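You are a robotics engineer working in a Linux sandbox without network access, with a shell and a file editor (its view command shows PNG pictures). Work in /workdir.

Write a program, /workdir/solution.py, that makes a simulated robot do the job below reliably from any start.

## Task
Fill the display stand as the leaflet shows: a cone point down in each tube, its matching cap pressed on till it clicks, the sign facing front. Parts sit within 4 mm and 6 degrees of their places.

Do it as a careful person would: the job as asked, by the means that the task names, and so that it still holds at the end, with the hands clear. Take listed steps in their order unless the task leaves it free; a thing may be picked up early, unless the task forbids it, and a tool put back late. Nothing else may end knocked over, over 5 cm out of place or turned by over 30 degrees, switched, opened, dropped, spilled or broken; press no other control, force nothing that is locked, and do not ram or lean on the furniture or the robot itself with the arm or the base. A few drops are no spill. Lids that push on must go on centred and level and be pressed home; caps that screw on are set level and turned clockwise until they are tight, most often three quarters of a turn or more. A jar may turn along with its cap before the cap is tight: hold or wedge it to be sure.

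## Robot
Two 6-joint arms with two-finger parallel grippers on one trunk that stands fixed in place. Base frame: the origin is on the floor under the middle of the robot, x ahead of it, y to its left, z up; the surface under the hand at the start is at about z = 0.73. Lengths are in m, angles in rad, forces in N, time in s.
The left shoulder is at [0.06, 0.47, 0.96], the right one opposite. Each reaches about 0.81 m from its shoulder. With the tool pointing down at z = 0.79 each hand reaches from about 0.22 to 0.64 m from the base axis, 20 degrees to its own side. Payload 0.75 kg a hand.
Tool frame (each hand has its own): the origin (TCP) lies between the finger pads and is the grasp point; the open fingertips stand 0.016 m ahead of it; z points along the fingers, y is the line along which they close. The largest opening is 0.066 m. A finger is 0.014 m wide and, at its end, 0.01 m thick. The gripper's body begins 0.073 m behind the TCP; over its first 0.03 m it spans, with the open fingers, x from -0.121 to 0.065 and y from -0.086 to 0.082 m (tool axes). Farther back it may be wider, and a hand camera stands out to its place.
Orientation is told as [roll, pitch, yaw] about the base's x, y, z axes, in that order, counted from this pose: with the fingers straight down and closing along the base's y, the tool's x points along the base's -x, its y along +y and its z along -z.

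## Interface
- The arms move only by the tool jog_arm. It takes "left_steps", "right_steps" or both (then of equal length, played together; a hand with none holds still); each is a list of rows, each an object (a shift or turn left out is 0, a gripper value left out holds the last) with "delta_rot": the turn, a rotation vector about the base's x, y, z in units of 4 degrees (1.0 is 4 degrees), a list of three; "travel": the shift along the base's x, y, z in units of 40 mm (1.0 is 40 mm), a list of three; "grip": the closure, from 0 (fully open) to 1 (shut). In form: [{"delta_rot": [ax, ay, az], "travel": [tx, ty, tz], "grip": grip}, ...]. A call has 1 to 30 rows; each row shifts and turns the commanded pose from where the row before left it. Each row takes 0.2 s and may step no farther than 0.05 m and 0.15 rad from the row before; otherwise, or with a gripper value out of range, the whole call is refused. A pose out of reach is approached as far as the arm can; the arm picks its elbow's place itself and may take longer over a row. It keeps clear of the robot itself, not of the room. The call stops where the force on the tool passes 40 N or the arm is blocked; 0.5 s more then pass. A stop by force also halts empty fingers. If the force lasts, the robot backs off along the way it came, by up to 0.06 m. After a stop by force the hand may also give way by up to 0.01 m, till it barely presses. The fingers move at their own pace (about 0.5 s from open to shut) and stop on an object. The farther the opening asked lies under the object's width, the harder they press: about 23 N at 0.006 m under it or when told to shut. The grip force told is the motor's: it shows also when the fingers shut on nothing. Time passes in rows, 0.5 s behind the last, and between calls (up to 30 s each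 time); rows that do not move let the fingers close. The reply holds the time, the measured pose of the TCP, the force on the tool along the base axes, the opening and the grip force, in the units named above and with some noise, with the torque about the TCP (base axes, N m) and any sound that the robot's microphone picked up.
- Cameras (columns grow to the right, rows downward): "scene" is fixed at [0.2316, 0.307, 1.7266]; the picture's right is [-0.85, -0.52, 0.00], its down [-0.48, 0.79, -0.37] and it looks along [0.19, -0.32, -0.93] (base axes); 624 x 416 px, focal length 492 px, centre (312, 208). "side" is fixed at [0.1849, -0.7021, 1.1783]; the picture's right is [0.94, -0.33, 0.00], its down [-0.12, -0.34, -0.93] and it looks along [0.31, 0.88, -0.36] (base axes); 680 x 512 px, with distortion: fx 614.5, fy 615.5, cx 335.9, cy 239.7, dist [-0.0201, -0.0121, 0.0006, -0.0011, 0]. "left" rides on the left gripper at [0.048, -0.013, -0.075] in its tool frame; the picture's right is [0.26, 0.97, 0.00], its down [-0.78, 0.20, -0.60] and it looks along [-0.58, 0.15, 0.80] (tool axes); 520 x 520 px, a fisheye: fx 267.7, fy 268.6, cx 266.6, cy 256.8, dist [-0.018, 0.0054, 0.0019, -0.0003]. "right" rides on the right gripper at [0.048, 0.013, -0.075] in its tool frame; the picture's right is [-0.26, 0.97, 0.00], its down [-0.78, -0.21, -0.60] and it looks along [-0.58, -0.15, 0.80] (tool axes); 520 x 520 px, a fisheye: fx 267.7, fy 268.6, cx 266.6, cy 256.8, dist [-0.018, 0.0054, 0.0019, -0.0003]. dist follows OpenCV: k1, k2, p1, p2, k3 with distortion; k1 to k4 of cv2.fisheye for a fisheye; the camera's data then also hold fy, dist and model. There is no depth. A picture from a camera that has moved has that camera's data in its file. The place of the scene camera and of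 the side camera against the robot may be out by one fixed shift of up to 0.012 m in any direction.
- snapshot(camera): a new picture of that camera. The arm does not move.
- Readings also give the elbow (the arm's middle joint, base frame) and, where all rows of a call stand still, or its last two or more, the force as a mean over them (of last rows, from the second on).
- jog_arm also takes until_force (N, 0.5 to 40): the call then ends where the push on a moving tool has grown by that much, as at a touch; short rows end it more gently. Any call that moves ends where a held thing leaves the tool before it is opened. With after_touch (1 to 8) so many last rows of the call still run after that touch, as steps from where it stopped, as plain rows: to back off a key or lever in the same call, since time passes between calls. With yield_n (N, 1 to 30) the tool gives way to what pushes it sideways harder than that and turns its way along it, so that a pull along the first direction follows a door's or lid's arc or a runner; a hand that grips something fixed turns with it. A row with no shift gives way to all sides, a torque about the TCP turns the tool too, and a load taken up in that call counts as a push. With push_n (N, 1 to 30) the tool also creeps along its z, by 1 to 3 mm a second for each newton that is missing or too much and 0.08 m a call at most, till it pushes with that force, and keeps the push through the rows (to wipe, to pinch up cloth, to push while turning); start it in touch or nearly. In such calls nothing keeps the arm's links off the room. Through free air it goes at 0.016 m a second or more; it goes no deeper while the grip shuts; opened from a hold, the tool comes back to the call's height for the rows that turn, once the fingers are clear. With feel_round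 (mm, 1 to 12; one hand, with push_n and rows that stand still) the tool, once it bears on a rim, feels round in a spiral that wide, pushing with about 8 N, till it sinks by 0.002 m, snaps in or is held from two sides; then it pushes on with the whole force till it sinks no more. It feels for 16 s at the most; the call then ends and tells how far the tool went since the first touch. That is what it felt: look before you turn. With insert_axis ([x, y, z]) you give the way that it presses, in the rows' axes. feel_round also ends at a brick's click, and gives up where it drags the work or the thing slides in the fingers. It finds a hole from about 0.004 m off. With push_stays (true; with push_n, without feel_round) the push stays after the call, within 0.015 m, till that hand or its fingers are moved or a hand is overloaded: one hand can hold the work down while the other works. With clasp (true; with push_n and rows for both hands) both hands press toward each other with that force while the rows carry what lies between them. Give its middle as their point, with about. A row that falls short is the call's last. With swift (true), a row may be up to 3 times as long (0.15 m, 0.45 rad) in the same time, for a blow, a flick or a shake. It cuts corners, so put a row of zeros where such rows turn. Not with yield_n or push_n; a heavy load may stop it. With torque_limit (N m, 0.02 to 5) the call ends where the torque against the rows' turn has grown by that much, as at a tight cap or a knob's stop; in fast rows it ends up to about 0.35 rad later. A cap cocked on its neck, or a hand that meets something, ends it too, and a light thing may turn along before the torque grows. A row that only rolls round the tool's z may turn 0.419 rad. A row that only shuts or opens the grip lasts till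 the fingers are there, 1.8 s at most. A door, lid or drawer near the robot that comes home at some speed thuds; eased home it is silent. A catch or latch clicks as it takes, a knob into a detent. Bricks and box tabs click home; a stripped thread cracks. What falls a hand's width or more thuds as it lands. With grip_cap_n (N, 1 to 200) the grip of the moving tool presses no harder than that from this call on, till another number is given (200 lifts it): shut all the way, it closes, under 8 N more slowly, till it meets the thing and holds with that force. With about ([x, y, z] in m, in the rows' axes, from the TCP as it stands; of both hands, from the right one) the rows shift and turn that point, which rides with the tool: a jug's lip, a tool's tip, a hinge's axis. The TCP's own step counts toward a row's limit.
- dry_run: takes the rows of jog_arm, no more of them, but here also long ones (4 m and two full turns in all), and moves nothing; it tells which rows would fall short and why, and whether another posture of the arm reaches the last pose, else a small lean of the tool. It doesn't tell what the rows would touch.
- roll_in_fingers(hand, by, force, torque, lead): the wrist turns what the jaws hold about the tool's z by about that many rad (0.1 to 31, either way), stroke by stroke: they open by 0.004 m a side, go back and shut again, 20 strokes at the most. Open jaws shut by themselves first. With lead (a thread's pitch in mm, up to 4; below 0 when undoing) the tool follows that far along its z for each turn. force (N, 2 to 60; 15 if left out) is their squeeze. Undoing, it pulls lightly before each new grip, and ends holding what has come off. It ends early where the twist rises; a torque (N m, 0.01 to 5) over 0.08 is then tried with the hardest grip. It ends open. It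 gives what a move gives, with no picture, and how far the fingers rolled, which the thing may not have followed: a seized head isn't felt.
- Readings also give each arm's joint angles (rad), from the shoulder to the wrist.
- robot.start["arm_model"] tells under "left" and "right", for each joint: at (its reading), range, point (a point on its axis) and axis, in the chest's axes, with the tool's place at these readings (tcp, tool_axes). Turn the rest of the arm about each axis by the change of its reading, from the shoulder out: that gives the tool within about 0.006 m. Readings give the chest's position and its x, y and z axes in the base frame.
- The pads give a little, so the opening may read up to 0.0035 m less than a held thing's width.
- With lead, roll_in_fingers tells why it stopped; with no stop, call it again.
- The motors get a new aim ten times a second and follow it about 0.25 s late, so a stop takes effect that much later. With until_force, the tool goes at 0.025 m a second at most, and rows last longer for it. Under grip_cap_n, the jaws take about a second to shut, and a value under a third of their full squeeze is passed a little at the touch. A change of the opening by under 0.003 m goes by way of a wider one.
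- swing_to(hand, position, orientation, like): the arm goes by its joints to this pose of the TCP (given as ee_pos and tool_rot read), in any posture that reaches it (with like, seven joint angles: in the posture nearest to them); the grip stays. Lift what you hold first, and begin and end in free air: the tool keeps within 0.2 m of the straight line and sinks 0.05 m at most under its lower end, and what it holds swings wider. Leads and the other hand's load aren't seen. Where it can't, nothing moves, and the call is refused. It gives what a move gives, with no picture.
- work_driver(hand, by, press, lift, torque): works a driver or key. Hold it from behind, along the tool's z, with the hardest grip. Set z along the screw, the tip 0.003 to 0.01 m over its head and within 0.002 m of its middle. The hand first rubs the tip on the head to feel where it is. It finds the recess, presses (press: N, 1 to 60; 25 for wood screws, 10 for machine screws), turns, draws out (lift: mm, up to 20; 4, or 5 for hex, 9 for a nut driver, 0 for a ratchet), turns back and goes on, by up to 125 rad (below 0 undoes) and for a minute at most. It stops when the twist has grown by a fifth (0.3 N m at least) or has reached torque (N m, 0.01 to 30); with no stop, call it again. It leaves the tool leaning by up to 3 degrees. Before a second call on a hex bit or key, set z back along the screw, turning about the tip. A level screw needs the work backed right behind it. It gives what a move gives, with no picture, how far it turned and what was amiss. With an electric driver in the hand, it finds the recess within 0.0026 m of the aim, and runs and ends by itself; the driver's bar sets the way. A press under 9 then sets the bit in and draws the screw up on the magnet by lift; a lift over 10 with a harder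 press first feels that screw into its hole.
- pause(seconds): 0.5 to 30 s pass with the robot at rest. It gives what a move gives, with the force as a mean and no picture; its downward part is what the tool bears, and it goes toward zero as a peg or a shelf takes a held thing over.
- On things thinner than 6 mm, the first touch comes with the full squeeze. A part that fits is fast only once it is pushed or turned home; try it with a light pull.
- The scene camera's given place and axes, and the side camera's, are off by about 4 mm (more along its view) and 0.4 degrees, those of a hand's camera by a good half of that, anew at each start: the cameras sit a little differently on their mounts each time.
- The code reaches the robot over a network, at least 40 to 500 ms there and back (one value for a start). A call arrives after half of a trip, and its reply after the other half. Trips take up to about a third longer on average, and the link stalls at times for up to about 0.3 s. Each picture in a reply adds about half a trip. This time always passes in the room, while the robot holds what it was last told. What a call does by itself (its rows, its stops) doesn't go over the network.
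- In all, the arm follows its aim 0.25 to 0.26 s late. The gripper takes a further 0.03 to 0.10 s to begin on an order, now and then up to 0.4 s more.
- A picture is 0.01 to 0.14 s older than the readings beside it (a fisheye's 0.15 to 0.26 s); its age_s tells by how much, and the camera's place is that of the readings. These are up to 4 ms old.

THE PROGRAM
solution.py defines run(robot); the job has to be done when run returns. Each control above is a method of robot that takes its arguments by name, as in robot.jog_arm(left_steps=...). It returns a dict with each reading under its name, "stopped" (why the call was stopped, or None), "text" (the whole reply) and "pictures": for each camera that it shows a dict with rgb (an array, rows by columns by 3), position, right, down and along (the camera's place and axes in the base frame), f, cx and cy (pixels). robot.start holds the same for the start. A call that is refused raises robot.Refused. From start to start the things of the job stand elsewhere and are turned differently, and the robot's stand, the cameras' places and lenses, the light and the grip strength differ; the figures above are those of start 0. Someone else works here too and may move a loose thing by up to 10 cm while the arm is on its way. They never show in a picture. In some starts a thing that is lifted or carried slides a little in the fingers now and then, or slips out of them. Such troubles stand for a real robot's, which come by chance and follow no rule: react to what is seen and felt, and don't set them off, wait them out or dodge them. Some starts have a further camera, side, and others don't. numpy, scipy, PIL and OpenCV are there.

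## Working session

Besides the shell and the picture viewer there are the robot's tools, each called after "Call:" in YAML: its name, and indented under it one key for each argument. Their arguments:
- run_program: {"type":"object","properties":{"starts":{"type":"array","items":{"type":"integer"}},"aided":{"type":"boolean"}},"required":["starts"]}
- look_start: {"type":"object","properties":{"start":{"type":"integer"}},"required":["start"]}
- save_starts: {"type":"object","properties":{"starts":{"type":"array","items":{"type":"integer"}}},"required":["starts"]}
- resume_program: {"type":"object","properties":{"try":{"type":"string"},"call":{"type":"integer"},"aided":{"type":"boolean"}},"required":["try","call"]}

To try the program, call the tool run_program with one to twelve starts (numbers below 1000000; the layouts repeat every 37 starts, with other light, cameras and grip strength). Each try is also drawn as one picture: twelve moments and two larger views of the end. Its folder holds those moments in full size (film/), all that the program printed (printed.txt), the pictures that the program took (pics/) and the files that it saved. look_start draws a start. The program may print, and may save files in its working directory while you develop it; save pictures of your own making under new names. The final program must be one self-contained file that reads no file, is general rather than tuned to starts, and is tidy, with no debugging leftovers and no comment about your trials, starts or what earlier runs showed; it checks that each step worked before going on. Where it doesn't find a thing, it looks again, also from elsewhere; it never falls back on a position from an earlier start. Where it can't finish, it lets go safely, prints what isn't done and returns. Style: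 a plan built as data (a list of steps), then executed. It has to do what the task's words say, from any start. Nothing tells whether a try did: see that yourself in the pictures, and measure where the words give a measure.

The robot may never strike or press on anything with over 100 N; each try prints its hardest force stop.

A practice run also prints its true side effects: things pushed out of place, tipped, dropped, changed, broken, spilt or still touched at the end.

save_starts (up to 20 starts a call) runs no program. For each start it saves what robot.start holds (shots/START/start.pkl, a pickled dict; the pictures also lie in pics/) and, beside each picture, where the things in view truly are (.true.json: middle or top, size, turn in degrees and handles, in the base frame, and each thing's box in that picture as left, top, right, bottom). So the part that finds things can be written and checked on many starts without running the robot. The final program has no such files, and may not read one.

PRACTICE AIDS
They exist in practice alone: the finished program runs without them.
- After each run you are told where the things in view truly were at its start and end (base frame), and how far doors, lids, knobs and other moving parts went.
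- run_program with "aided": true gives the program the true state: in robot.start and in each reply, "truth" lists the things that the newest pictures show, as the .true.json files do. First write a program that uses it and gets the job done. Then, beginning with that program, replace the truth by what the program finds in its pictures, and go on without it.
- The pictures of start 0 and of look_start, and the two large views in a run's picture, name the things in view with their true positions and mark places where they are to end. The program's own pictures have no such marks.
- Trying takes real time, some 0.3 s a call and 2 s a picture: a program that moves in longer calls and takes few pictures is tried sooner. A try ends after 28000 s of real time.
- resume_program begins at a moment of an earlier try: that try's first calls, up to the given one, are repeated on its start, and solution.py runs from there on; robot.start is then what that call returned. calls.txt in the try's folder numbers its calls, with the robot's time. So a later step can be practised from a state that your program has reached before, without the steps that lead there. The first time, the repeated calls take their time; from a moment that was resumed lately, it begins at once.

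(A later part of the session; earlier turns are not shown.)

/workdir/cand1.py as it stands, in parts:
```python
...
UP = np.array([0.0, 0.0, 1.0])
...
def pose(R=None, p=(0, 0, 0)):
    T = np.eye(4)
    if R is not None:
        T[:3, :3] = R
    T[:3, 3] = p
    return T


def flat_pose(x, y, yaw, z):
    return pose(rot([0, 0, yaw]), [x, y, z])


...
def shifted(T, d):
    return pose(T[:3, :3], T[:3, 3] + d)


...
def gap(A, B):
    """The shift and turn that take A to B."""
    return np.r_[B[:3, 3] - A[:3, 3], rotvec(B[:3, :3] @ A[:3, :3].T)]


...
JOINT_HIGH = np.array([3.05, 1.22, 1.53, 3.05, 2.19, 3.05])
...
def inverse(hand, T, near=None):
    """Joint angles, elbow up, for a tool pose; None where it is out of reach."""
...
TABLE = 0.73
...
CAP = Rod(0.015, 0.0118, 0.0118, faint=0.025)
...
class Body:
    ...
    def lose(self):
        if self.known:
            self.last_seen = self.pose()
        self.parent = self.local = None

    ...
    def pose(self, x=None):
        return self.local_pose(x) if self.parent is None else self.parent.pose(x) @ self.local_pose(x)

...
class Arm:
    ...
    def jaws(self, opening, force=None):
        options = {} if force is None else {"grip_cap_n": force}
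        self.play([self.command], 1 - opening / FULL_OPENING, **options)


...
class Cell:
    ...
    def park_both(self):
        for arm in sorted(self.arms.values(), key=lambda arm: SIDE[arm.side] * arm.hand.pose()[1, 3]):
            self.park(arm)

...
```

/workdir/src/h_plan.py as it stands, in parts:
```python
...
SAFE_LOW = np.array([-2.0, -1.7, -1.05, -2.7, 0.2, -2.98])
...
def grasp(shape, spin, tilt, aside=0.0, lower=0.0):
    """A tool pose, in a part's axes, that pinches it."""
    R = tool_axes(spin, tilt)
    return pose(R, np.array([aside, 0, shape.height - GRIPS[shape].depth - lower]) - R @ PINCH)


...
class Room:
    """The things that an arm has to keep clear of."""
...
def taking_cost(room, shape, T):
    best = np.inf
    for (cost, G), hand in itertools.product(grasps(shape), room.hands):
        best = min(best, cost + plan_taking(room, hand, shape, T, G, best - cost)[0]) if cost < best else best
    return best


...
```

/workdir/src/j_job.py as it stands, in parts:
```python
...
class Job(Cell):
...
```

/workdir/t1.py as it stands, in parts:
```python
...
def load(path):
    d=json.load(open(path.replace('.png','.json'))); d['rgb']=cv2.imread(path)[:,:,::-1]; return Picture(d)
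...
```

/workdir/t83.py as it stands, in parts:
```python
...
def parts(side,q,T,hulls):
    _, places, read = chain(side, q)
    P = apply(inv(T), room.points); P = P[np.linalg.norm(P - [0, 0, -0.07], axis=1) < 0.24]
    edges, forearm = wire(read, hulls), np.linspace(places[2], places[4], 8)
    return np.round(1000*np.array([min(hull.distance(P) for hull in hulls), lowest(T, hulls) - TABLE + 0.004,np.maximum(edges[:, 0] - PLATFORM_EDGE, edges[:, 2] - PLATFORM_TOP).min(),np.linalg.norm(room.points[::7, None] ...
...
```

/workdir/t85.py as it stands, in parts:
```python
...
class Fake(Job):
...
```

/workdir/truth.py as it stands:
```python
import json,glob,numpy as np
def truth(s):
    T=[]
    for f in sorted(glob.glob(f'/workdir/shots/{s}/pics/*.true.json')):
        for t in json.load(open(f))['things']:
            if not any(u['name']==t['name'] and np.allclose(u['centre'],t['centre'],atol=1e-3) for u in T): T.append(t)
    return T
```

```bash
cd /workdir; sed -n 140,344p src/e_world.py
```

```text
    def clear(self, P):
        """Which points of the room are in the picture and not behind the robot."""
        px = self.picture.project(self.camera(), P)
        return in_frame(self.picture, px) & (read_at(self.mask, px) == 0)

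    @cached_property
    def tones(self):
        """The logarithms of the picture's colours, counted from the grey of the table."""
        tones = np.log(cv2.GaussianBlur(self.picture.rgb.astype(np.float32), (0, 0), 0.6) + 4)
        table = lattice((0.22, -0.4), (0.7, 0.5), TABLE, 0.01)
        table = table[self.clear(table)]
        if len(table) < 50:
            return tones - np.median(tones)
        found = read_at(tones, self.picture.project(self.camera(), table))
        light = found.mean(1)
        return tones - np.median(found[light >= np.percentile(light, 40)], 0)

    def tones_at(self, P):
        return read_at(self.tones, self.picture.project(self.camera(), P))


class HandView(View):
    """A picture from a hand's camera."""

    is_fixed = False

    def __init__(self, hand, picture):
        self.world, self.hand, self.picture = hand.world, hand, picture
        self.mask = np.zeros((picture.height, picture.width), np.uint8)
        for hull in hand_hulls(hand.opening)[:4]:
            between = np.linspace(0, 1, 5)[:, None, None, None]
            cloud = (hull[:, None] * between + hull[None] * (1 - between)).reshape(-1, 3)
            cv2.fillConvexPoly(self.mask, cv2.convexHull(picture.project(hand.lens(), cloud).astype(np.int32)), 1)
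        self.mask[465:] = 1
        self.mask = cv2.dilate(self.mask, np.ones((5, 5)))
        self.mask_arms(other for other in self.world.hands.values() if other is not hand)

    def camera(self, x=None):
        return self.hand.pose(x) @ self.hand.lens(x)

    def slots(self):
        return np.r_[self.hand.slots(), self.hand.mount]


@dataclass
class Sighting:
    """A fitted outline in the camera's axes, its points in the body's own, and the state that would follow from it."""
    x: np.ndarray
    P: np.ndarray
    hits: np.ndarray
    outline: np.ndarray
    points: np.ndarray
    surprise: float

    @property
    def share(self):
        return float(self.hits.mean()) if len(self.hits) else 0.0

    @property
    def score(self):
        return len(self.hits) * (self.share - 0.6)

    def stressing(self, chosen):
        """The share of the outline that was found, with some chosen samples counting for half."""
        return (self.share + self.hits[chosen].mean()) / 2 if chosen.sum() > 3 and len(self.hits) else self.share

    @property
    def foot(self):
        return self.points[:len(self.hits), 2] < 0.002

    @property
    def foot_share(self):
        return self.stressing(self.foot)

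    @property
    def contour_share(self):
        points, along = self.outline[:, 0], self.outline[:, 1]
        sides = unit(np.cross(points, along)) @ points.T
        return self.stressing(np.all(sides > -2e-4, 1) | np.all(sides < 2e-4, 1))


class World:
    def __init__(self):
        self.x, self.P = np.zeros(0), np.zeros((0, 0))
        self.things, self.table = [], None
        self.hands = {side: Hand(self, side) for side in SIDE}

    @property
    def bodies(self):
        return [body for body in self.things if body.known]

    def note_table(self):
        """The table is sure to reach as far as the things that stand on it."""
        P = np.concatenate([apply(body.pose(), body.shape.skin) for body in self.bodies if body.shape is not LEAFLET])
        self.table = np.array([P.min(0)[:2], P.max(0)[:2]])

    def allot(self, doubt):
        slot = len(self.x) + np.arange(len(doubt))
        self.x, self.P = np.pad(self.x, (0, len(doubt))), np.pad(self.P, (0, len(doubt)))
        self.reset(slot, doubt)
        return slot

    def fade(self, slot, kept, doubt):
        self.x[slot] *= kept
        self.P[slot] *= kept
        self.P[:, slot] *= kept
        self.P[slot, slot] += (1 - kept ** 2) * np.square(doubt)

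    def reset(self, slot, doubt):
        self.fade(slot, 0.0, doubt)

    def loosen(self, slot, doubt):
        self.P[slot, slot] += np.square(doubt)

    def accept(self, sighting):
        self.x, self.P = sighting.x, sighting.P

    def hidden(self, eye, P, subject):
        """Which points of a body lie behind another. Cones show through the tubes, and tubes round the cones."""
        out = np.zeros(P.shape[:-1], bool)
        for body in self.bodies:
            if body is not subject and {body.shape, subject.shape} != {TUBE, CONE}:
                back = inv(body.pose())
                out |= body.shape.hides(apply(back, eye), apply(back, P))
        return out

    def linearise(self, relation, slots):
        """The covariance of a pose that depends on the state, and the state's best answer to a change in it."""
        slots, T = np.unique(slots), relation(self.x)
        H = np.zeros((6, len(self.x)))
        for k in slots:
            x = self.x.copy()
            x[k] += 1e-6
            moved_T = relation(x)
            turn = moved_T[:3, :3] @ T[:3, :3].T
            H[:, k] = np.r_[moved_T[:3, 3] - T[:3, 3], turn[2, 1], turn[0, 2], turn[1, 0]] / 1e-6
        cov = H @ self.P @ H.T + 1e-11 * np.eye(6)
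        return cov, np.linalg.solve(cov, H @ self.P).T

    def pin(self, view, body, doubt):
        """Tie a body's place on the table to where a view shows it, so that it shares the camera's error."""
        camera = view.camera()
        cov, gain = self.linearise(lambda x: camera @ inv(view.camera(x)) @ body.pose(x), np.r_[view.slots(), body.slot])
        info = np.diag(np.array([1 / doubt[0], 1 / doubt[0], 0, 0, 0, 1 / doubt[1]]) ** 2)
        self.P -= gain @ (cov - np.linalg.inv(np.linalg.inv(cov) + info)) @ gain.T

    def fit(self, picture, relation, slots, outline_at, faint, sample_noise=1.0):
        """Fit an outline, whose pose in the camera's axes is relation(state)."""
        cov, gain = self.linearise(relation, slots)

        def select(y):
            outline = outline_at(self.x + gain @ y)
            return lambda z: moved(relation(self.x + gain @ z), outline)

        fits = [fit_outline(picture, select, y, cov, (5, 2.5), faint, sample_noise)
                for y in first_guesses(picture, select, cov, faint)]
        best = max(fits, key=lambda f: f.hits.sum() - 0.5 * f.x @ np.linalg.solve(cov, f.x))
        x, P = self.x + gain @ best.x, self.P - gain @ (cov - best.cov) @ gain.T
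        surprise = float(np.sqrt(best.x @ np.linalg.solve(cov, best.x)))
        return Sighting(x, P, best.hits, best.outline, apply(inv(relation(x)), best.outline[:, 0]), surprise)

    def sight(self, view, body):
        """Fit a body's outline to a view."""

        def outline_at(x):
            T, camera = body.pose(x), view.camera(x)
            outline = body.shape.outline(apply(inv(T), camera[:3, 3]))
            P = apply(view.camera() @ inv(camera) @ T, outline[:, 0])
            return outline[view.clear(P) & ~self.hidden(camera[:3, 3], apply(T, outline[:, 0]), body)]

        return self.fit(view.picture, lambda x: inv(view.camera(x)) @ body.pose(x),
                        np.r_[view.slots(), body.slots()], outline_at, body.shape.faint)

    def sight_fingers(self, view):
        hand = view.hand
        outline = finger_outline(hand.lens()[:3, 3], hand.opening)
        return self.fit(view.picture, lambda x: inv(hand.lens(x)), hand.mount, lambda x: outline, 0.1, 0.7)


def first_guesses(picture, select, cov, faint, count=3):
    """Where the doubt spans many pixels, search it on a grid and return the likeliest starts for a fit."""
    place = select(np.zeros(6))
    outline = place(np.zeros(6))
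    if len(outline) < 4:
        return [np.zeros(6)]
    thin = slice(None, None, 1 + len(outline) // 120)
    px = picture.pixels(outline[thin, 0])
    normal = unit(picture.pixels(outline[thin, 0] + 1e-4 * outline[thin, 1]) - px)[:, ::-1] * [1, -1]
    root = np.linalg.cholesky(cov)
    J = np.stack([(picture.pixels(place(1e-3 * c)[thin, 0]) - px) / 1e-3 for c in root.T], -1)
    _, spans, ways = np.linalg.svd(np.einsum("ni,nik->nk", normal, J) / np.sqrt(len(px)), full_matrices=False)
    wide = int(min(np.sum(spans > 1.2), 3))
    if wide == 0:
        return [np.zeros(6)]
    step = max(1.5, (np.prod(7 * spans[:wide]) / 20000) ** (1 / wide))
    axes = [np.arange(-int(3.5 * s / step), int(3.5 * s / step) + 1) * step / s for s in spans[:wide]]
    grid = np.stack(np.meshgrid(*axes, indexing="ij"), -1)
    soft = cv2.GaussianBlur(np.log(picture.rgb.astype(np.float32) + 25), (0, 0), 0.6 * step + 0.4)
    at = px + np.einsum("nik,...k->...ni", J @ ways[:wide].T, grid)
    across = step * normal
    contrast = np.square(read_at(soft, at + across) - read_at(soft, at - across)).mean(-1) / (4 * faint) ** 2
    score = 0.4 * (contrast / (1 + contrast)).sum(-1) - 0.5 * np.square(grid).sum(-1)
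    peaks = np.argwhere(score == ndimage.maximum_filter(score, 3))
    peaks = peaks[np.argsort(-score[tuple(peaks.T)])[:count]]
    return [root @ ways[:wide].T @ grid[tuple(k)] for k in peaks]
```

```bash
cd /workdir; cat src/f_find.py; sed -n 1,40p src/a_geom.py
```

```text
from e_world import *  # DEV

# ----------------------------------------------------------- finding things
#
# A picture is redrawn as seen from straight above, once for each level at which a shape has marks.
# The marks (edges and patches of colour) are then tried at every place and turn.

CELL = 0.0025
WORK_AREA = np.array([(0.16, -0.5), (0.9, 0.56)])
HUES = {"green": 2.41, "brown": 0.47, "yellow": 0.98, "pink": -0.52}
GREYS = {"slate": (-0.55, 0.35), "paper": (0.25, 0.55), "white": (0.3, 1.5)}
COLOURS = ("brown", "white", "pink")
PINCHED = np.array([0.001, 0.0003, 0.001, 0.007, 0.03, 0])
SWUNG = np.array([0.0008, 0.0003, 0.0008, 0.007, 0.04, 0])
SLID = np.array([0.002, 0.0003, 0.006, 0.007, 0.04, 0])
SHIFTS = [(swing, SWUNG, 2) for swing in (0, 0.1, -0.1, 0.2, -0.2, 0.32, -0.32, 0.45, -0.45, 0.6, -0.6)] + [(0, SLID, 9)]


def likeness(tones, colour):
    """How well tones match a named colour, from 0 to 1."""
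    red, green, blue = np.moveaxis(tones, -1, 0)
    a, b = red - (green + blue) / 2, 0.866 * (green - blue)
    light = (red + green + blue) / 3
    if colour == "dark":
        return np.clip(-light / 0.5, 0, 1)
    grey = 1 / (1 + (a * a + b * b) / 0.14 ** 2)
    if colour in HUES:
        return (1 - grey) * np.exp(-np.square(wrap(np.arctan2(b, a) - HUES[colour]) / 0.45))
    level, spread = GREYS[colour]
    return grey * np.exp(-np.square((light - level) / spread))


def colour_at(view, P):
    """The name of the colour that these points show, or None. Glare bleaches it, so the reddest third of them decides."""
    P = P[view.clear(P)]
    if len(P) < 9:
        return None
    tones = view.tones_at(P)
    tone = np.median(tones[np.argsort(tones[:, 1:].min(1) - tones[:, 0])[:len(P) // 3]], 0)
    if np.ptp(tone) < 0.45:
        return "white"
    return next((colour for colour in ("brown", "pink") if likeness(tone, colour) > 0.35), None)


def cone_colour(view, cone):
    flank = [ring(z * UP, 0.043 * z, n=6) for z in np.linspace(0.07, 0.1, 5)]
    hollow = [ring(CONE.height * UP, radius, n=8) for radius in (0.0015, 0.004)]
    P = apply(cone.pose(), np.concatenate(flank + hollow)[:, 0])
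    return colour_at(view, P[~view.world.hidden(view.camera()[:3, 3], P, cone)])


def print_share(view, sign, side):
    """The share of one of the sign's faces that is darker than what lies round it."""
    x, z = np.meshgrid(np.arange(-0.038, 0.0385, 0.0005), np.arange(0.012, 0.0385, 0.0005))
    P = apply(sign.pose(), np.dstack([x, np.full_like(x, side * 0.0015), z]))
    light = view.tones_at(P).mean(-1)
    return float(np.mean((cv2.morphologyEx(light, cv2.MORPH_CLOSE, np.ones((15, 15))) - light > 0.1) & view.clear(P)))


class Charts:
    """What a view shows over an area of the table, level by level, apart from the bodies that are known."""

    def __init__(self, view, area):
        self.view, self.charts = view, {}
        self.grid = np.stack(np.meshgrid(*(np.arange(a, b, CELL) for a, b in area.T), indexing="ij"), -1)
        self.taken = view.mask.copy()
        for body in view.world.bodies:
            P = apply(inv(view.camera()) @ body.pose(), body.shape.skin)
            if P[:, 2].min() > 0:
                cv2.fillConvexPoly(self.taken, cv2.convexHull(view.picture.pixels(P).astype(np.int32)), 1)

    def chart(self, level, feature):
        """The match with a colour's name, or with an edge's direction in twelfths of a half turn."""
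        if level not in self.charts:
            P = np.dstack([self.grid, np.full(self.grid.shape[:2], TABLE + level)])
            px = self.view.picture.project(self.view.camera(), P).astype(np.float32)
            tones = read_at(self.view.tones, px)
            slopes = [cv2.Sobel(tones, -1, *order, scale=0.125) for order in ((0, 1), (1, 0))]
            clear = in_frame(self.view.picture, px) & (read_at(self.taken, px) == 0)
            self.charts[level] = {"tones": tones, "slopes": slopes, "clear": clear}
        known = self.charts[level]
        if feature not in known:
            known[feature] = np.where(known["clear"], self.match(known, feature), 0.2).astype(np.float32)
        return known[feature]

    @staticmethod
    def match(known, feature):
        if feature == "white":
            light = known["tones"].mean(-1)
            above = light - cv2.morphologyEx(light, cv2.MORPH_OPEN, np.ones((15, 15)))
            return likeness(known["tones"], feature) * np.clip(above / 0.08, 0, 1)
        if isinstance(feature, str):
            return likeness(known["tones"], feature)
        c, s = np.float32([np.cos(feature * np.pi / 12), np.sin(feature * np.pi / 12)])
        dx, dy = known["slopes"]
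        across, along = np.square(c * dy - s * dx).mean(-1), np.square(c * dx + s * dy).mean(-1)
        return across / (across + 2 * along + 0.03 ** 2)


def search(view, edges, patches, turns, area=WORK_AREA, count=3):
    """The best (score, pose) for marks that stand on the table within an area."""
    points = np.concatenate([edges[:, 0]] + [P for _, P in patches])
    pad = int(np.linalg.norm(points[:, :2], axis=1).max() / CELL) + 2
    charts = Charts(view, area + pad * CELL * np.array([[-1], [1]]))
    rows, columns = np.array(charts.grid.shape[:2]) - 2 * pad

    def mean(P, features):
        total = np.zeros((rows, columns), np.float32)
        for (x, y, z), feature in zip(P, features):
            i, j = pad + round(x / CELL), pad + round(y / CELL)
            total += charts.chart(round(z / 0.004) * 0.004, feature)[i:i + rows, j:j + columns]
        return total / len(P)

    edges = edges[::1 + len(edges) // 100]
    best, best_turn = np.zeros((2, rows, columns), np.float32)
    for turn in turns:
        T = flat_pose(0, 0, turn, 0)
        turned = moved(T, edges)
        directions = np.round(np.arctan2(turned[:, 1, 1], turned[:, 1, 0]) * 12 / np.pi).astype(int) % 12
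        score = mean(turned[:, 0], directions.tolist())
        for colour, P in patches:
            score *= np.sqrt(mean(apply(T, P), [colour] * len(P)))
        best_turn[score > best] = turn
        best = np.maximum(best, score)
    peaks = np.argwhere((best == ndimage.maximum_filter(best, 7)) & (best > 0.1))
    peaks = peaks[np.argsort(-best[tuple(peaks.T)])[:count]]
    return [(float(best[i, j]), flat_pose(*charts.grid[i + pad, j + pad], best_turn[i, j], TABLE)) for i, j in peaks]


def stances(shape):
    """The poses in which a shape is sought on the table, each from the point under its middle. A cone may also lie."""
    slope = (CONE.r_top - CONE.r_foot) / CONE.height
    lying = pose(rot([0, np.pi / 2 - slope, 0]), [-CONE.height / 2, 0, CONE.r_foot])
    return [np.eye(4), lying] if shape is CONE else [np.eye(4)]


def marks(body, stance):
    """The edges, patches and turns by which a body in this stance is sought."""
    shape, top = body.shape, body.shape.height * UP
    turns = np.arange(0, 2 * np.pi / shape.symmetry, np.pi / 36)
    if shape is CAP:
        return ring(top, CAP.r_top, n=24), [(body.colour, ring(top, 0.006, n=8)[:, 0])] * 2, [0.0]
    if shape is CONE:
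        axis = apply(stance, np.linspace(0.1 * top, 0.95 * top, 12))
        edges = moved(stance, CONE.outline(apply(inv(stance), UP)))
        return edges, [(body.colour, axis)] * 2, turns if stance[2, 2] < 1 else [0.0]
    return shape.top_edges, shape.patches, turns


def around(point, radius):
    return np.clip(point[:2] + [[-radius], [radius]], *WORK_AREA)


def find(view, body, area=WORK_AREA, shunned=()):
    """Seek a lost body in a view and put it where its outline fits best; of like turns, in the one nearest to its last."""
    world, shape, last_seen = view.world, body.shape, body.last_seen
    yaw = 0.0 if last_seen is None else yaw_of(last_seen)

    def attempt(T, stance):
        turn = yaw + wrap(shape.symmetry * (yaw_of(T) - yaw)) / shape.symmetry
        is_round = isinstance(shape, Rod) and stance[2, 2] == 1
        doubt = np.array([[0.05, 0.05, 0], [0, 0, 0 if is_round else 0.3]]) @ np.abs(stance[:3, :3]).round()
        body.put(None, flat_pose(*T[:2, 3], turn, TABLE) @ stance, doubt.ravel(), pivot=inv(stance)[:3, 3])
        world.pin(view, body, (0.004, 0.05))
        return world.sight(view, body)

    rated = []
    for score, T, stance in [(*found, stance) for stance in stances(shape) for found in search(view, *marks(body, stance), area)]:
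        if any(np.linalg.norm(T[:2, 3] - spot[:2]) < 0.02 for spot in shunned):
            continue
        state = world.x.copy(), world.P.copy()
        sighting = attempt(T, stance)
        fits = len(sighting.hits) >= 15 and sighting.contour_share > (0.7 if view.is_fixed else 0.6)
        rated.append((score * sighting.contour_share * fits, T, stance))
        trace("find", name=body.name, score=score, share=sighting.contour_share, n=len(sighting.hits), T=T @ stance)  # DEV
        world.x, world.P = state
    body.lose()
    body.last_seen = last_seen
    rating, *best = max(rated, key=first, default=[0])
    if rating > {CAP: 0.45, CONE: 0.4}.get(shape, 0.24):
        world.accept(attempt(*best))
    return body.known


def hold(hand, part, local, doubt):
    part.put(hand, local, doubt, pivot=apply(inv(local), PINCH))


def track(view, part, knocked=False):
    """Measure how a held part lies in the fingers. A knock swings it easily; that it has slid needs clear proof."""
    world, hand, was = view.world, part.parent, part.local_pose()
    x, P = world.x, world.P

    def rate(sighting):
        swing = rotvec(was[:3, :3].T @ part.local_pose(sighting.x)[:3, :3])[1]
        return sighting.score + np.sum(sighting.hits[sighting.foot] - 0.6) - (15 if knocked else 60) * abs(swing)

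    sighting = world.sight(view, part)
    trace("sight", name=part.name, sighting=sighting, slot=part.slot)  # DEV
    best = rate(sighting), sighting, part.local, part.pivot
    for swing, doubt, proof in SHIFTS:
        if best[1].foot_share > (0.9 if abs(swing) < 0.2 and doubt is SWUNG else 0.8):
            continue
        world.x, world.P = x.copy(), P.copy()
        R = rot([0, swing, 0])
        hold(hand, part, pose(R, PINCH - R @ PINCH) @ was, doubt)
        sighting = world.sight(view, part)
        if rate(sighting) - proof > best[0] and sighting.foot_share > 0.7:
            best = rate(sighting) - proof, sighting, part.local, part.pivot
            trace("sight", name=f"{'SLID' if doubt is SLID else 'SWUNG'} {(gap(was, part.local_pose(sighting.x)) * 1000).round()} " + part.name, sighting=sighting, slot=part.slot)  # DEV
    world.x, world.P = x, P
    _, sighting, part.local, part.pivot = best
    if sighting.foot_share > 0.5:
        world.accept(sighting)
    return sighting.foot_share > 0.5
"""Fill the display stand: tubes, cones, caps and sign, in the leaflet's order."""
import contextlib
import itertools
from dataclasses import dataclass
from functools import cached_property, lru_cache

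import cv2
import numpy as np
from scipy import ndimage, optimize
from scipy.spatial import ConvexHull, cKDTree
from scipy.spatial.transform import Rotation


class Trouble(Exception):
    """A step did not go as planned."""


# ---------------------------------------------------------------- geometry

UP = np.array([0.0, 0.0, 1.0])
TOOL_DOWN = np.diag([-1.0, 1.0, -1.0])


def first(items):
    return items[0]


def unit(v):
    v = np.asarray(v, float)
    return v / np.maximum(np.linalg.norm(v, axis=-1, keepdims=True), 1e-12)


def wrap(a):
    return (a + np.pi) % (2 * np.pi) - np.pi


def rot(v):
    return cv2.Rodrigues(np.asarray(v, float))[0]
```

```bash
cd /workdir; sleep 570; cat m1.txt m2.txt
```

```text
((7, 2, 0), 'press a white cap on tube 5: no white cap can be brought to its place', '', '', 142)
((18, 2, 0), 'press a white cap on tube 5: no white cap can be brought to its place', 'S', '', 36)
((34, 2, 0), 'press a pink cap on tube 6: no pink cap can be brought to its place', '', '', 26)
((7, 3, 0), 'press a white cap on tube 5: no white cap can be brought to its place', '', '', 47)
((18, 3, 0), 'press a white cap on tube 5: no white cap can be brought to its place', 'S', '', 19)
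((34, 3, 0), 'press a pink cap on tube 6: no pink cap can be brought to its place', '', '', 41)
((18, 4, 0), 'press a white cap on tube 5: no white cap can be brought to its place', '', '', 20)
((18, 5, 0), 'press a white cap on tube 5: no white cap can be brought to its place', 'S', '', 15)
((18, 6, 0), 'press a white cap on tube 5: no white cap can be brought to its place', 'S', '', 15)
((18, 7, 0), 'press a white cap on tube 5: no white cap can be brought to its place', '', '', 16)
((18, 8, 0), 'press a white cap on tube 5: no white cap can be brought to its place', 'S', '', 15)
((18, 9, 0), 'press a white cap on tube 5: no white cap can be brought to its place', 'S', '', 17)
((18, 11, 0), 'press a white cap on tube 5: no white cap can be brought to its place', '', '', 13)
((18, 10, 0), 'press a white cap on tube 5: no white cap can be brought to its place', 'S', '', 17)
14 of 84 fail
multiprocessing.pool.RemoteTraceback: 
"""
Traceback (most recent call last):
  File "/workdir/t85.py", line 53, in job
    t=time.time(); J=Fake(*a); bad=None
                     ~~~~^^^^
  File "/workdir/t85.py", line 31, in __init__
    if P[:,0].min()>0.2 and all(apart(b,o,0.015) for o in loose+[self.leaflet] if o is not b): self.what=f'{b.name} {old[:2,3].round(2)}->{b.foot[:2].round(2)}'; break
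                            ~~~^^^^^^^^^^^^^^^^^^^^^^^^^^^^^^^^^^^^^^^^^^^^^^^^^^^^^^^^^^^^^^
  File "/workdir/t85.py", line 31, in <genexpr>
    if P[:,0].min()>0.2 and all(apart(b,o,0.015) for o in loose+[self.leaflet] if o is not b): self.what=f'{b.name} {old[:2,3].round(2)}->{b.foot[:2].round(2)}'; break
                                ~~~~~^^^^^^^^^^^
  File "/workdir/t85.py", line 8, in apart
    return cKDTree(apply(a.pose(),a.shape.skin)[:,:2]).query(apply(b.pose(),b.shape.skin)[:,:2])[0].min()>d and np.linalg.norm(a.foot-b.foot)>0.04+0.03*(a.shape is not CAP and b.shape is not CAP)
                                                                   ~~~~~~^^
  File "/workdir/src/e_world.py", line 46, in pose
    return self.local_pose(x) if self.parent is None else self.parent.pose(x) @ self.local_pose(x)
           ~~~~~~~~~~~~~~~^^^
  File "/workdir/src/e_world.py", line 40, in local_pose
    raise Trouble(f"the place of the {self.name} is not known")
a_geom.Trouble: the place of the leaflet is not known
"""

The above exception was the direct cause of the following exception:

Traceback (most recent call last):
  File "/workdir/t85.py", line 61, in <module>
    for o in Pool(2).imap_unordered(job,eval(sys.argv[1])):
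             ~~~~~~~~~~~~~~~~~~~~~~^^^^^^^^^^^^^^^^^^^^^^^
a_geom.Trouble: the place of the leaflet is not known
```

```bash
cd /workdir; python - <<'E'
import pickle,numpy as np
C=pickle.load(open('caps.pkl','rb'))
for s in (7,18,34,10): print(s,[(c,np.round(p,3).tolist()) for c,p in C[s][0]])
print([s for s in range(37) if C[s][1] is None])
E
ls runs | grep -E "start(7|44|81|118|155|192|229|34|71|108|145|182|219)$" | tr '\n' ' '
```

```text
7 [('brown', [0.203, 0.107]), ('white', [0.192, 0.239]), ('pink', [0.253, 0.206]), ('brown', [0.192, 0.168]), ('white', [0.339, 0.356]), ('pink', [0.361, 0.289])]
18 [('brown', [0.2, 0.152]), ('white', [0.277, 0.285]), ('pink', [0.349, 0.158]), ('brown', [0.443, 0.054]), ('white', [0.871, 0.194]), ('pink', [0.355, 0.188])]
34 [('brown', [0.327, 0.232]), ('white', [0.261, 0.362]), ('pink', [0.307, 0.357]), ('brown', [0.195, 0.216]), ('white', [0.68, 0.057]), ('pink', [0.595, 0.056])]
10 [('brown', [0.404, 0.168]), ('white', [0.408, 0.255]), ('pink', [0.312, 0.18]), ('brown', [0.231, 0.054]), ('pink', [0.24, 0.168])]
[18]
008_start7 009_start7 010_start7 012_start71 013_start7 014_start7 015_start7 019_start108 020_start118 020_start145 027_start219 
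```

```bash
cd /workdir; export OMP_NUM_THREADS=1 OPENBLAS_NUM_THREADS=1; cat runs/020_start118/printed.txt; grep -n "cap" runs/020_start118/log.txt | grep -v sight | cut -c1-220 | tail -42 | head -60; python - <<'E'
from truth import *
for s in range(37):
    c=[(t['name'],np.round(t['centre'][:2],3).tolist()) for t in truth(s) if 'cap' in t['name'] and t['centre'][0]<0.215]
    if c: print(s,c)
import pickle
C=pickle.load(open('caps.pkl','rb'))
for s in range(37):
    c=[(c,np.round(p,3).tolist()) for c,p in C[s][0] if p[0]<0.215]
    if c: print('seen',s,c)
E
```

```text
stand a tube in hole 6: the tube rack is not where it was
press a white cap on tube 5: the arm fell short
press a white cap on tube 5: the arm fell short
press a white cap on tube 5: the arm fell short
done
612:    white cap 0.96(0.96)/28 s1.4 x 0.2 -0.1 1.4 1.5 -1.2 0.0
617:    white cap 0.93(0.94)/29 s0.7 x 0.1 -0.1 1.7 2.8 -1.2 0.0
620:white cap entered [-0.   0.6  1.1] mouth 9.0 inside 2.0 aside [-0.2  0.3  0. ] slant 0.0 (t582)
627:    white cap 0.92(0.96)/52 s1.1 x -0.2 -0.2 0.1 2.4 -1.2 -0.0
628:== press a brown cap on tube 1 (t588)
629:fetch brown cap cost 2.04 left tilt 25 at [ 0. -0. 13.] (t588)
634:    brown cap 0.90(0.94)/52 s1.4 x -17.3 2.3 -0.0 0.0 -0.0 -0.0
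639:    brown cap 0.94(0.96)/52 s0.6 x -17.3 2.4 0.0 0.0 -0.0 -0.0
649:    brown cap 0.90(0.89)/31 s0.4 x -0.1 0.0 0.2 1.9 -7.2 -0.0
654:    brown cap 0.97(0.96)/31 s0.4 x -0.1 0.0 0.2 3.3 -10.2 -0.0
657:brown cap entered [1.5 0.3 2.9] mouth 9.0 inside 2.0 aside [-0.5  0.5  0. ] slant 0.0 (t630)
664:    brown cap 0.88(0.89)/52 s0.6 x 0.1 -0.1 0.0 0.7 -5.4 -0.0
665:== press a pink cap on tube 6 (t635)
666:fetch pink cap cost 0.69 left tilt 0 at [ 0.  0. 13.] (t635)
670:    pink cap 0.90(0.89)/52 s1.2 x -14.5 6.2 -0.0 -0.0 -0.0 -0.0
675:    pink cap 0.88(0.88)/52 s0.5 x -14.8 6.4 -0.0 0.0 -0.0 -0.0
682:    pink cap 0.86(0.88)/28 s0.7 x 0.7 -0.0 0.1 0.8 3.3 0.0
687:    pink cap 0.93(0.96)/28 s0.1 x 0.7 -0.0 0.1 1.3 2.3 0.0
690:pink cap entered [-0.7  0.7  0.9] mouth 9.0 inside 2.0 aside [-0.2  0.3  0. ] slant 0.0 (t659)
697:    pink cap 0.92(0.96)/52 s0.6 x -0.1 -0.1 0.0 -3.4 -3.0 0.0
698:== press a white cap on tube 5 (t665)
699:fetch white cap cost 3.76 left tilt 25 at [ 0.  0. 13.] (t665)
702:    white cap 0.90(0.90)/52 s0.3 x -16.4 5.1 -0.0 0.0 0.0 -0.0
706:fetch white cap cost 3.73 left tilt 25 at [ 0.  0. 13.] (t678)
710:    white cap 0.90(0.90)/52 s0.3 x -16.4 5.0 -0.0 -0.0 0.0 -0.0
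714:fetch white cap cost 3.70 left tilt 25 at [ 0.  0. 13.] (t686)
718:    white cap 0.90(0.90)/52 s0.2 x -16.4 5.0 -0.0 -0.0 0.0 -0.0
722:fetch white cap cost 3.69 left tilt 25 at [ 0.  0. 13.] (t694)
726:    white cap 0.92(0.92)/52 s0.5 x -16.4 5.0 -0.0 -0.0 0.0 -0.0
731:    white cap 0.98(0.99)/52 s1.1 x -16.4 4.9 -0.0 -0.0 0.0 -0.0
738:    white cap 0.81(0.81)/27 s1.5 x -1.5 -0.1 0.1 0.2 -11.9 -0.0
743:    white cap 0.89(0.87)/27 s0.5 x -1.7 -0.1 0.2 -0.6 -10.6 -0.0
746:white cap entered [0.  0.5 1.6] mouth 9.0 inside 2.0 aside [-0.4  0.5  0. ] slant 0.0 (t726)
753:    white cap 0.88(0.89)/52 s1.1 x -0.1 -0.3 0.1 2.7 -1.6 -0.0
754:== press a brown cap on tube 4 (t732)
755:fetch brown cap cost 2.33 left tilt 25 at [ 0.  0. 13.] (t732)
759:    brown cap 0.85(0.86)/52 s0.8 x -16.8 6.0 -0.0 0.0 0.0 -0.0
764:    brown cap 0.96(0.97)/52 s0.9 x -17.0 6.0 -0.0 0.0 0.0 -0.0
772:    brown cap 0.93(0.92)/27 s1.4 x -1.2 0.0 0.6 0.1 -9.6 0.0
777:    brown cap 0.89(0.87)/27 s0.5 x -1.4 0.0 0.8 -1.1 -10.2 -0.0
780:brown cap entered [0.3 0.6 1. ] mouth 9.0 inside 2.0 aside [-0.5  0.4  0. ] slant 0.0 (t769)
787:    brown cap 0.98(0.99)/52 s1.1 x -0.3 -0.1 -0.1 2.4 -3.7 -0.0
7 [('brown cap', [0.202, 0.17])]
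11 [('brown cap', [0.211, 0.083])]
18 [('brown cap', [0.207, 0.167]), ('white cap', [0.209, 0.261])]
34 [('brown cap', [0.208, 0.213])]
seen 7 [('brown', [0.203, 0.107]), ('white', [0.192, 0.239]), ('brown', [0.192, 0.168])]
seen 18 [('brown', [0.2, 0.152])]
seen 34 [('brown', [0.195, 0.216])]
```

```bash
cd /workdir; export OMP_NUM_THREADS=1 OPENBLAS_NUM_THREADS=1; sed -n 698,736p runs/020_start118/log.txt | cut -c1-200; cat > t86.py <<'E'
from t85 import *
def f(a):
    x,y,seed=a; J=Fake(7,seed,0); cap=J.parts[1]; cap.local=flat_pose(x,y,0,TABLE)
    for p in J.parts[:6]:
        if p is not cap: p.lose()
    return taking_cost(Room(J.world,(cap,)),CAP,cap.pose())
if __name__=='__main__':
    from multiprocessing import Pool
    P=Pool(2)
    for y in (0.11,0.17,0.24,0.3):
        for x in (0.195,0.202,0.21):
            print(x,y,np.round(P.map(f,[(x,y,k) for k in range(1,13)]),1))
E
python t86.py
```

```text
== press a white cap on tube 5 (t665)
fetch white cap cost 3.76 left tilt 25 at [ 0.  0. 13.] (t665)
   move l t674 miss 0.6 0.3 2.9 w38.2
  look 100 left
    white cap 0.90(0.90)/52 s0.3 x -16.4 5.1 -0.0 0.0 0.0 -0.0
   move l t676 miss -2.0 -2.1 72.7 w38.2
TROUBLE the arm fell short (t676)
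   move l t678 miss -4.5 1.8 -5.4 w38.2
fetch white cap cost 3.73 left tilt 25 at [ 0.  0. 13.] (t678)
   move l t681 miss -1.1 0.1 -0.1 w38.2
   move l t682 miss -0.8 -1.1 0.9 w38.2
  look 101 left
    white cap 0.90(0.90)/52 s0.3 x -16.4 5.0 -0.0 -0.0 0.0 -0.0
   move l t684 miss -0.4 -1.4 69.5 w38.2
TROUBLE the arm fell short (t684)
   move l t686 miss -3.8 2.6 -5.2 w38.2
fetch white cap cost 3.70 left tilt 25 at [ 0.  0. 13.] (t686)
   move l t688 miss -0.0 -0.0 -0.6 w38.2
   move l t690 miss 0.5 -0.5 -0.2 w38.2
  look 102 left
    white cap 0.90(0.90)/52 s0.2 x -16.4 5.0 -0.0 -0.0 0.0 -0.0
   move l t692 miss -0.2 -1.2 70.5 w38.2
TROUBLE the arm fell short (t692)
   move l t694 miss -3.0 2.5 -5.8 w38.2
fetch white cap cost 3.69 left tilt 25 at [ 0.  0. 13.] (t694)
   move l t696 miss -0.1 0.4 -0.4 w38.2
   move l t697 miss -0.1 -0.5 0.3 w38.2
  look 103 left
    white cap 0.92(0.92)/52 s0.5 x -16.4 5.0 -0.0 -0.0 0.0 -0.0
   move l t700 miss 1.2 1.5 -0.8 w38.2
  look 104 left
    stand 0.00(0.00)/0 s0.0 x -6.5 -5.9 0.0 -0.0 -0.0 2.3
    tube rack 0.00(0.00)/0 s0.0 x -0.3 0.1 -0.0 0.0 0.0 -31.9
    white cap 0.98(0.99)/52 s1.1 x -16.4 4.9 -0.0 -0.0 0.0 -0.0
   move l t703 miss 0.6 -0.8 -0.5 w38.2
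   jaws 23.1 F 32.6
   move l t708 miss -0.6 0.9 -0.6 w23.1
   move l t717 miss -0.8 -1.2 -1.3 w23.2
  look 105 left
0.195 0.11 [inf inf 3.3 2.1 4.2 3.5 2.9 inf 4.3 2.4 inf 1.8]
0.202 0.11 [inf 3.2 1.7 1.7 2.  2.5 2.3 4.3 2.3 2.1 inf 1.4]
0.21 0.11 [inf 2.1 1.2 1.7 1.4 1.9 2.  2.6 2.1 1.7 1.8 1.1]
0.195 0.17 [inf inf inf 2.2 3.6 inf 3.5 inf 4.1 2.4 inf 1.8]
0.202 0.17 [inf 3.3 1.8 1.8 1.5 2.9 2.2 4.5 2.2 2.2 inf 1.5]
0.21 0.17 [inf 2.1 1.4 1.8 1.4 1.8 2.1 2.8 2.1 1.8 1.8 1.2]
0.195 0.24 [inf inf inf 2.2 2.1 inf 3.3 inf 3.7 2.4 inf 1.9]
0.202 0.24 [inf 3.6 1.9 1.9 1.6 3.4 2.2 inf 2.2 2.2 inf 1.6]
0.21 0.24 [inf 2.  1.6 1.8 1.3 1.8 2.  2.6 2.2 1.9 2.2 1.3]
0.195 0.3 [inf inf inf 2.3 1.9 inf 3.5 inf 3.9 2.4 inf 1.7]
0.202 0.3 [inf inf 2.3 1.9 1.6 4.3 2.3 inf 2.3 2.3 inf 1.6]
0.21 0.3 [inf 2.1 1.6 1.9 1.4 1.9 1.9 2.6 2.3 1.9 2.6 1.4]
```

```bash
cd /workdir; export OMP_NUM_THREADS=1 OPENBLAS_NUM_THREADS=1; cat src/b_kin.py | sed -n 1,40p; grep -n "def hand_hulls" -A28 src/d_shapes.py; grep -n "def tool_axes" -A6 src/*.py; grep -n "^PINCH\b" src/*.py; grep -ln dry_run *.py runs/*/solution.py | head; python - <<'E'
import pickle
D=pickle.load(open('runs/010_start7/dry.pkl','rb')); print(type(D),len(D)); print(D[0]); print(D[-1])
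E
```

```text
from a_geom import *  # DEV

# -------------------------------------------------------------- kinematics

SIDE = {"left": -1.0, "right": 1.0}
SHOULDER = {"left": np.array([0.06, 0.47, 0.96]), "right": np.array([0.06, -0.47, 0.96])}
UPPER_ARM = np.array([0.06, 0.0, 0.3])
FOREARM = 0.3
HAND_LENGTH = 0.1997
FLANGE_TO_TOOL = np.array([[0.0, 0.0, 1.0], [0.0, 1.0, 0.0], [-1.0, 0.0, 0.0]])
JOINT_AXES = np.eye(3)[[2, 1, 1, 0, 1, 0]]
JOINT_LOW = np.array([-3.05, -1.81, -1.53, -3.05, -1.83, -3.05])
JOINT_HIGH = np.array([3.05, 1.22, 1.53, 3.05, 2.19, 3.05])
LINKS = np.array([[0, 0, 0], UPPER_ARM, [0, 0, 0], [FOREARM, 0, 0], [0, 0, 0], [HAND_LENGTH, 0, 0]])


def joints_from_reading(hand, angles):
    s = SIDE[hand]
    return np.array([s * angles[0], angles[1], angles[3] - np.pi / 2, s * angles[4], angles[5], s * angles[6]])


def chain(hand, q):
    """Each joint's axis and place, and the tool's pose."""
    R, p = np.eye(3), SHOULDER[hand]
    axes, places = [], []
    for axis, angle, link in zip(JOINT_AXES, q, LINKS):
        axes.append(R @ axis)
        places.append(p)
        R = R @ rot(axis * angle)
        p = p + R @ link
    return np.array(axes), np.array(places), pose(R @ FLANGE_TO_TOOL, p)


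def forward(hand, q):
    return chain(hand, q)[2]


def jacobian(hand, q):
    axes, places, T = chain(hand, q)
    return np.vstack([np.cross(axes, T[:3, 3] - places).T, axes.T])
155:def hand_hulls(opening):
156-    """Convex pieces of the hand, the fingers' first."""
157-    finger = [frustum((-0.0048, 0.0048, 0, 0.002, FINGER_END), (-0.0253, 0.017, 0.0056, 0.027, -0.04)),
158-              frustum((-0.028, 0.02, 0.005, 0.026, -0.04), (-0.028, 0.025, 0.006, 0.028, -0.05),
159-                      (-0.028, 0.024, 0.008, 0.032, -0.075))]
160-    hulls = [(piece + [FINGER_X, opening / 2, 0]) * [1, s, 1] for piece in finger for s in (1, -1)]
161-    boxes = [(-0.023, 0.026, -0.085, 0.085, -0.074, -0.107), (-0.042, 0.024, -0.02, 0.02, -0.08, -0.15),
162-             (0.026, 0.065, -0.026, 0.026, -0.076, -0.1), (-0.035, 0.035, -0.035, 0.035, -0.145, -0.225)]
163-    back_camera = frustum((-0.121, -0.1, -0.024, 0.024, -0.088), (-0.121, -0.04, -0.024, 0.024, -0.1),
164-                          (-0.121, -0.04, -0.024, 0.024, -0.148))
165-    return hulls + [back_camera] + [frustum((*box[:4], box[4]), (*box[:4], box[5])) for box in boxes]
166-
167-
168-def finger_outline(eye, opening):
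169-    """The edges of the fingertips that stand out against the table."""
170-    edges = []
171-    for s in (1, -1):
172-        def at(x, y, z):
173-            return FINGER_X + x, s * (opening / 2 + y), z
174-        out = np.array([0.0, s, 0.0])
175-        edges.append(line(at(0.0048, 0.0019, FINGER_END), at(0.0104, 0.0143, -0.012), out, 0.002))
176-        if s * eye[1] < opening / 2 - 0.003:
177-            edges.append(line(at(-0.0048, -0.0001, FINGER_END), at(-0.0253, 0.0056, -0.04), -out, 0.0025))
178-            edges.append(line(at(-0.004, -0.0001, FINGER_END), at(0.004, -0.0001, FINGER_END), -out, 0.0015))
179-    return np.concatenate(edges)
src/a_geom.py:83:def tool_axes(heading, tilt):
src/a_geom.py-84-    """Fingers pointing along the heading, tilted up from straight down; the jaws close level."""
src/a_geom.py-85-    return rot([0, 0, heading]) @ rot([0, -tilt, 0]) @ TOOL_DOWN
src/a_geom.py-86-
src/a_geom.py-87-
src/a_geom.py-88-def nearest_rotation(M):
src/a_geom.py-89-    U, _, Vt = np.linalg.svd(M)
src/d_shapes.py:142:PINCH = np.array([FINGER_X, 0.0, 0.008])
runs/006_start11/solution.py
runs/008_start29/solution.py
runs/008_start7/solution.py
runs/010_start7/solution.py
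<class 'list'> 420
(0.19, 0.08, -180, -30, ["left hand would fall short: row 2 (row 2: the arm would meet the robot's body; short by 0.085 m and 0.0 rad; no clear posture reaches the last pose from here)"])
(0.28, 0.38, 90, 30, [])
```

```bash
cd /workdir; cat > solution.py <<'E'
import sys; sys.path.insert(0,'/workdir'); sys.path.insert(0,'/workdir/src')
import builtins,pickle; builtins.trace=lambda *a,**k:None
from j_job import *
def run(robot):
    job=Job(robot); arm=job.arms['left']; job.park_both(); arm.jaws(0.038); out=[]
    def row(A,B):
        w=gap(A,B); return {"travel":(w[:3]/0.04).tolist(),"delta_rot":(np.degrees(w[3:])/4).tolist()}
    for y in (0.11,0.24):
        for h in range(-180,180,15):
            for tilt in (-40,-30,-20,-10,0,10,20,30,40):
                T=pose(None,[0.30,y,TABLE])@grasp(CAP,np.radians(h),np.radians(tilt)); E=shifted(T,[-0.14,0,0])
                qs=[inverse('left',shifted(T,[-d,0,0])) for d in (0,0.05,0.1)]
                if any(q is None or np.any(q<SAFE_LOW) or np.any(q>JOINT_HIGH) for q in qs): continue
                A=shifted(T,0.2*UP)
                r=robot.dry_run(left_steps=[row(arm.command,A),row(A,T),row(T,E)])
                out.append((y,h,tilt,r['text']))
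    pickle.dump(out,open('dry.pkl','wb')); print(len(out)); print(out[5][3][:600])
E
```

```text
(no output)
```

Call:
run_program:
  starts: [7]

```text
start 7: the program ran to its end; ended at 68 s after 368 calls; force stops 0; side effects: none; picture: runs/028_start7/film.png
truly, at the start (base frame, m): display stand middle [0.362, 0.084, 0.758], turned -80.0 degrees; clear tube middle [0.432, 0.334, 0.795], turned -82.0 degrees; brown cone middle [0.366, -0.127, 0.792], turned -93.0 degrees; clear tube middle [0.438, 0.289, 0.795], turned -82.0 degrees; white cone middle [0.276, -0.121, 0.792], turned -93.0 degrees; clear tube middle [0.445, 0.243, 0.795], turned -82.0 degrees; pink cone middle [0.321, -0.124, 0.792], turned -93.0 degrees; clear tube middle [0.477, 0.341, 0.795], turned -82.0 degrees; brown cone middle [0.364, -0.165, 0.792], turned -93.0 degrees; clear tube middle [0.484, 0.295, 0.795], turned -82.0 degrees; white cone middle [0.274, -0.159, 0.792], turned -93.0 degrees; clear tube middle [0.49, 0.25, 0.795], turned -82.0 degrees; pink cone middle [0.319, -0.162, 0.792], turned -93.0 degrees; sign middle [0.372, -0.294, 0.757], turned -113.0 degrees; brown cap middle [0.202, 0.17, 0.738], turned -70.0 degrees; white cap middle [0.342, 0.37, 0.738], turned -105.0 degrees
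truly, at the end (base frame, m): display stand middle [0.362, 0.084, 0.758], turned -80.0 degrees; clear tube middle [0.432, 0.334, 0.795], turned -82.0 degrees; brown cone middle [0.366, -0.127, 0.792], turned -93.0 degrees; clear tube middle [0.438, 0.289, 0.795], turned -82.0 degrees; white cone middle [0.276, -0.121, 0.792], turned -93.0 degrees; clear tube middle [0.445, 0.243, 0.795], turned -82.0 degrees; pink cone middle [0.321, -0.124, 0.792], turned -93.0 degrees; clear tube middle [0.477, 0.341, 0.795], turned -82.0 degrees; brown cone middle [0.364, -0.165, 0.792], turned -93.0 degrees; clear tube middle [0.484, 0.295, 0.795], turned -82.0 degrees; white cone middle [0.274, -0.159, 0.792], turned -93.0 degrees; clear tube middle [0.49, 0.25, 0.795], turned -82.0 degrees; pink cone middle [0.319, -0.162, 0.792], turned -93.0 degrees; sign middle [0.372, -0.294, 0.757], turned -113.0 degrees; brown cap middle [0.202, 0.17, 0.738], turned -70.0 degrees; white cap middle [0.342, 0.37, 0.738], turned -105.0 degrees
365
left hand would fall short: row 3 (row 3: the arm would meet the robot's body; short by 0.04 m and 0.0 rad; no clear posture reaches the last pose from here)
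```

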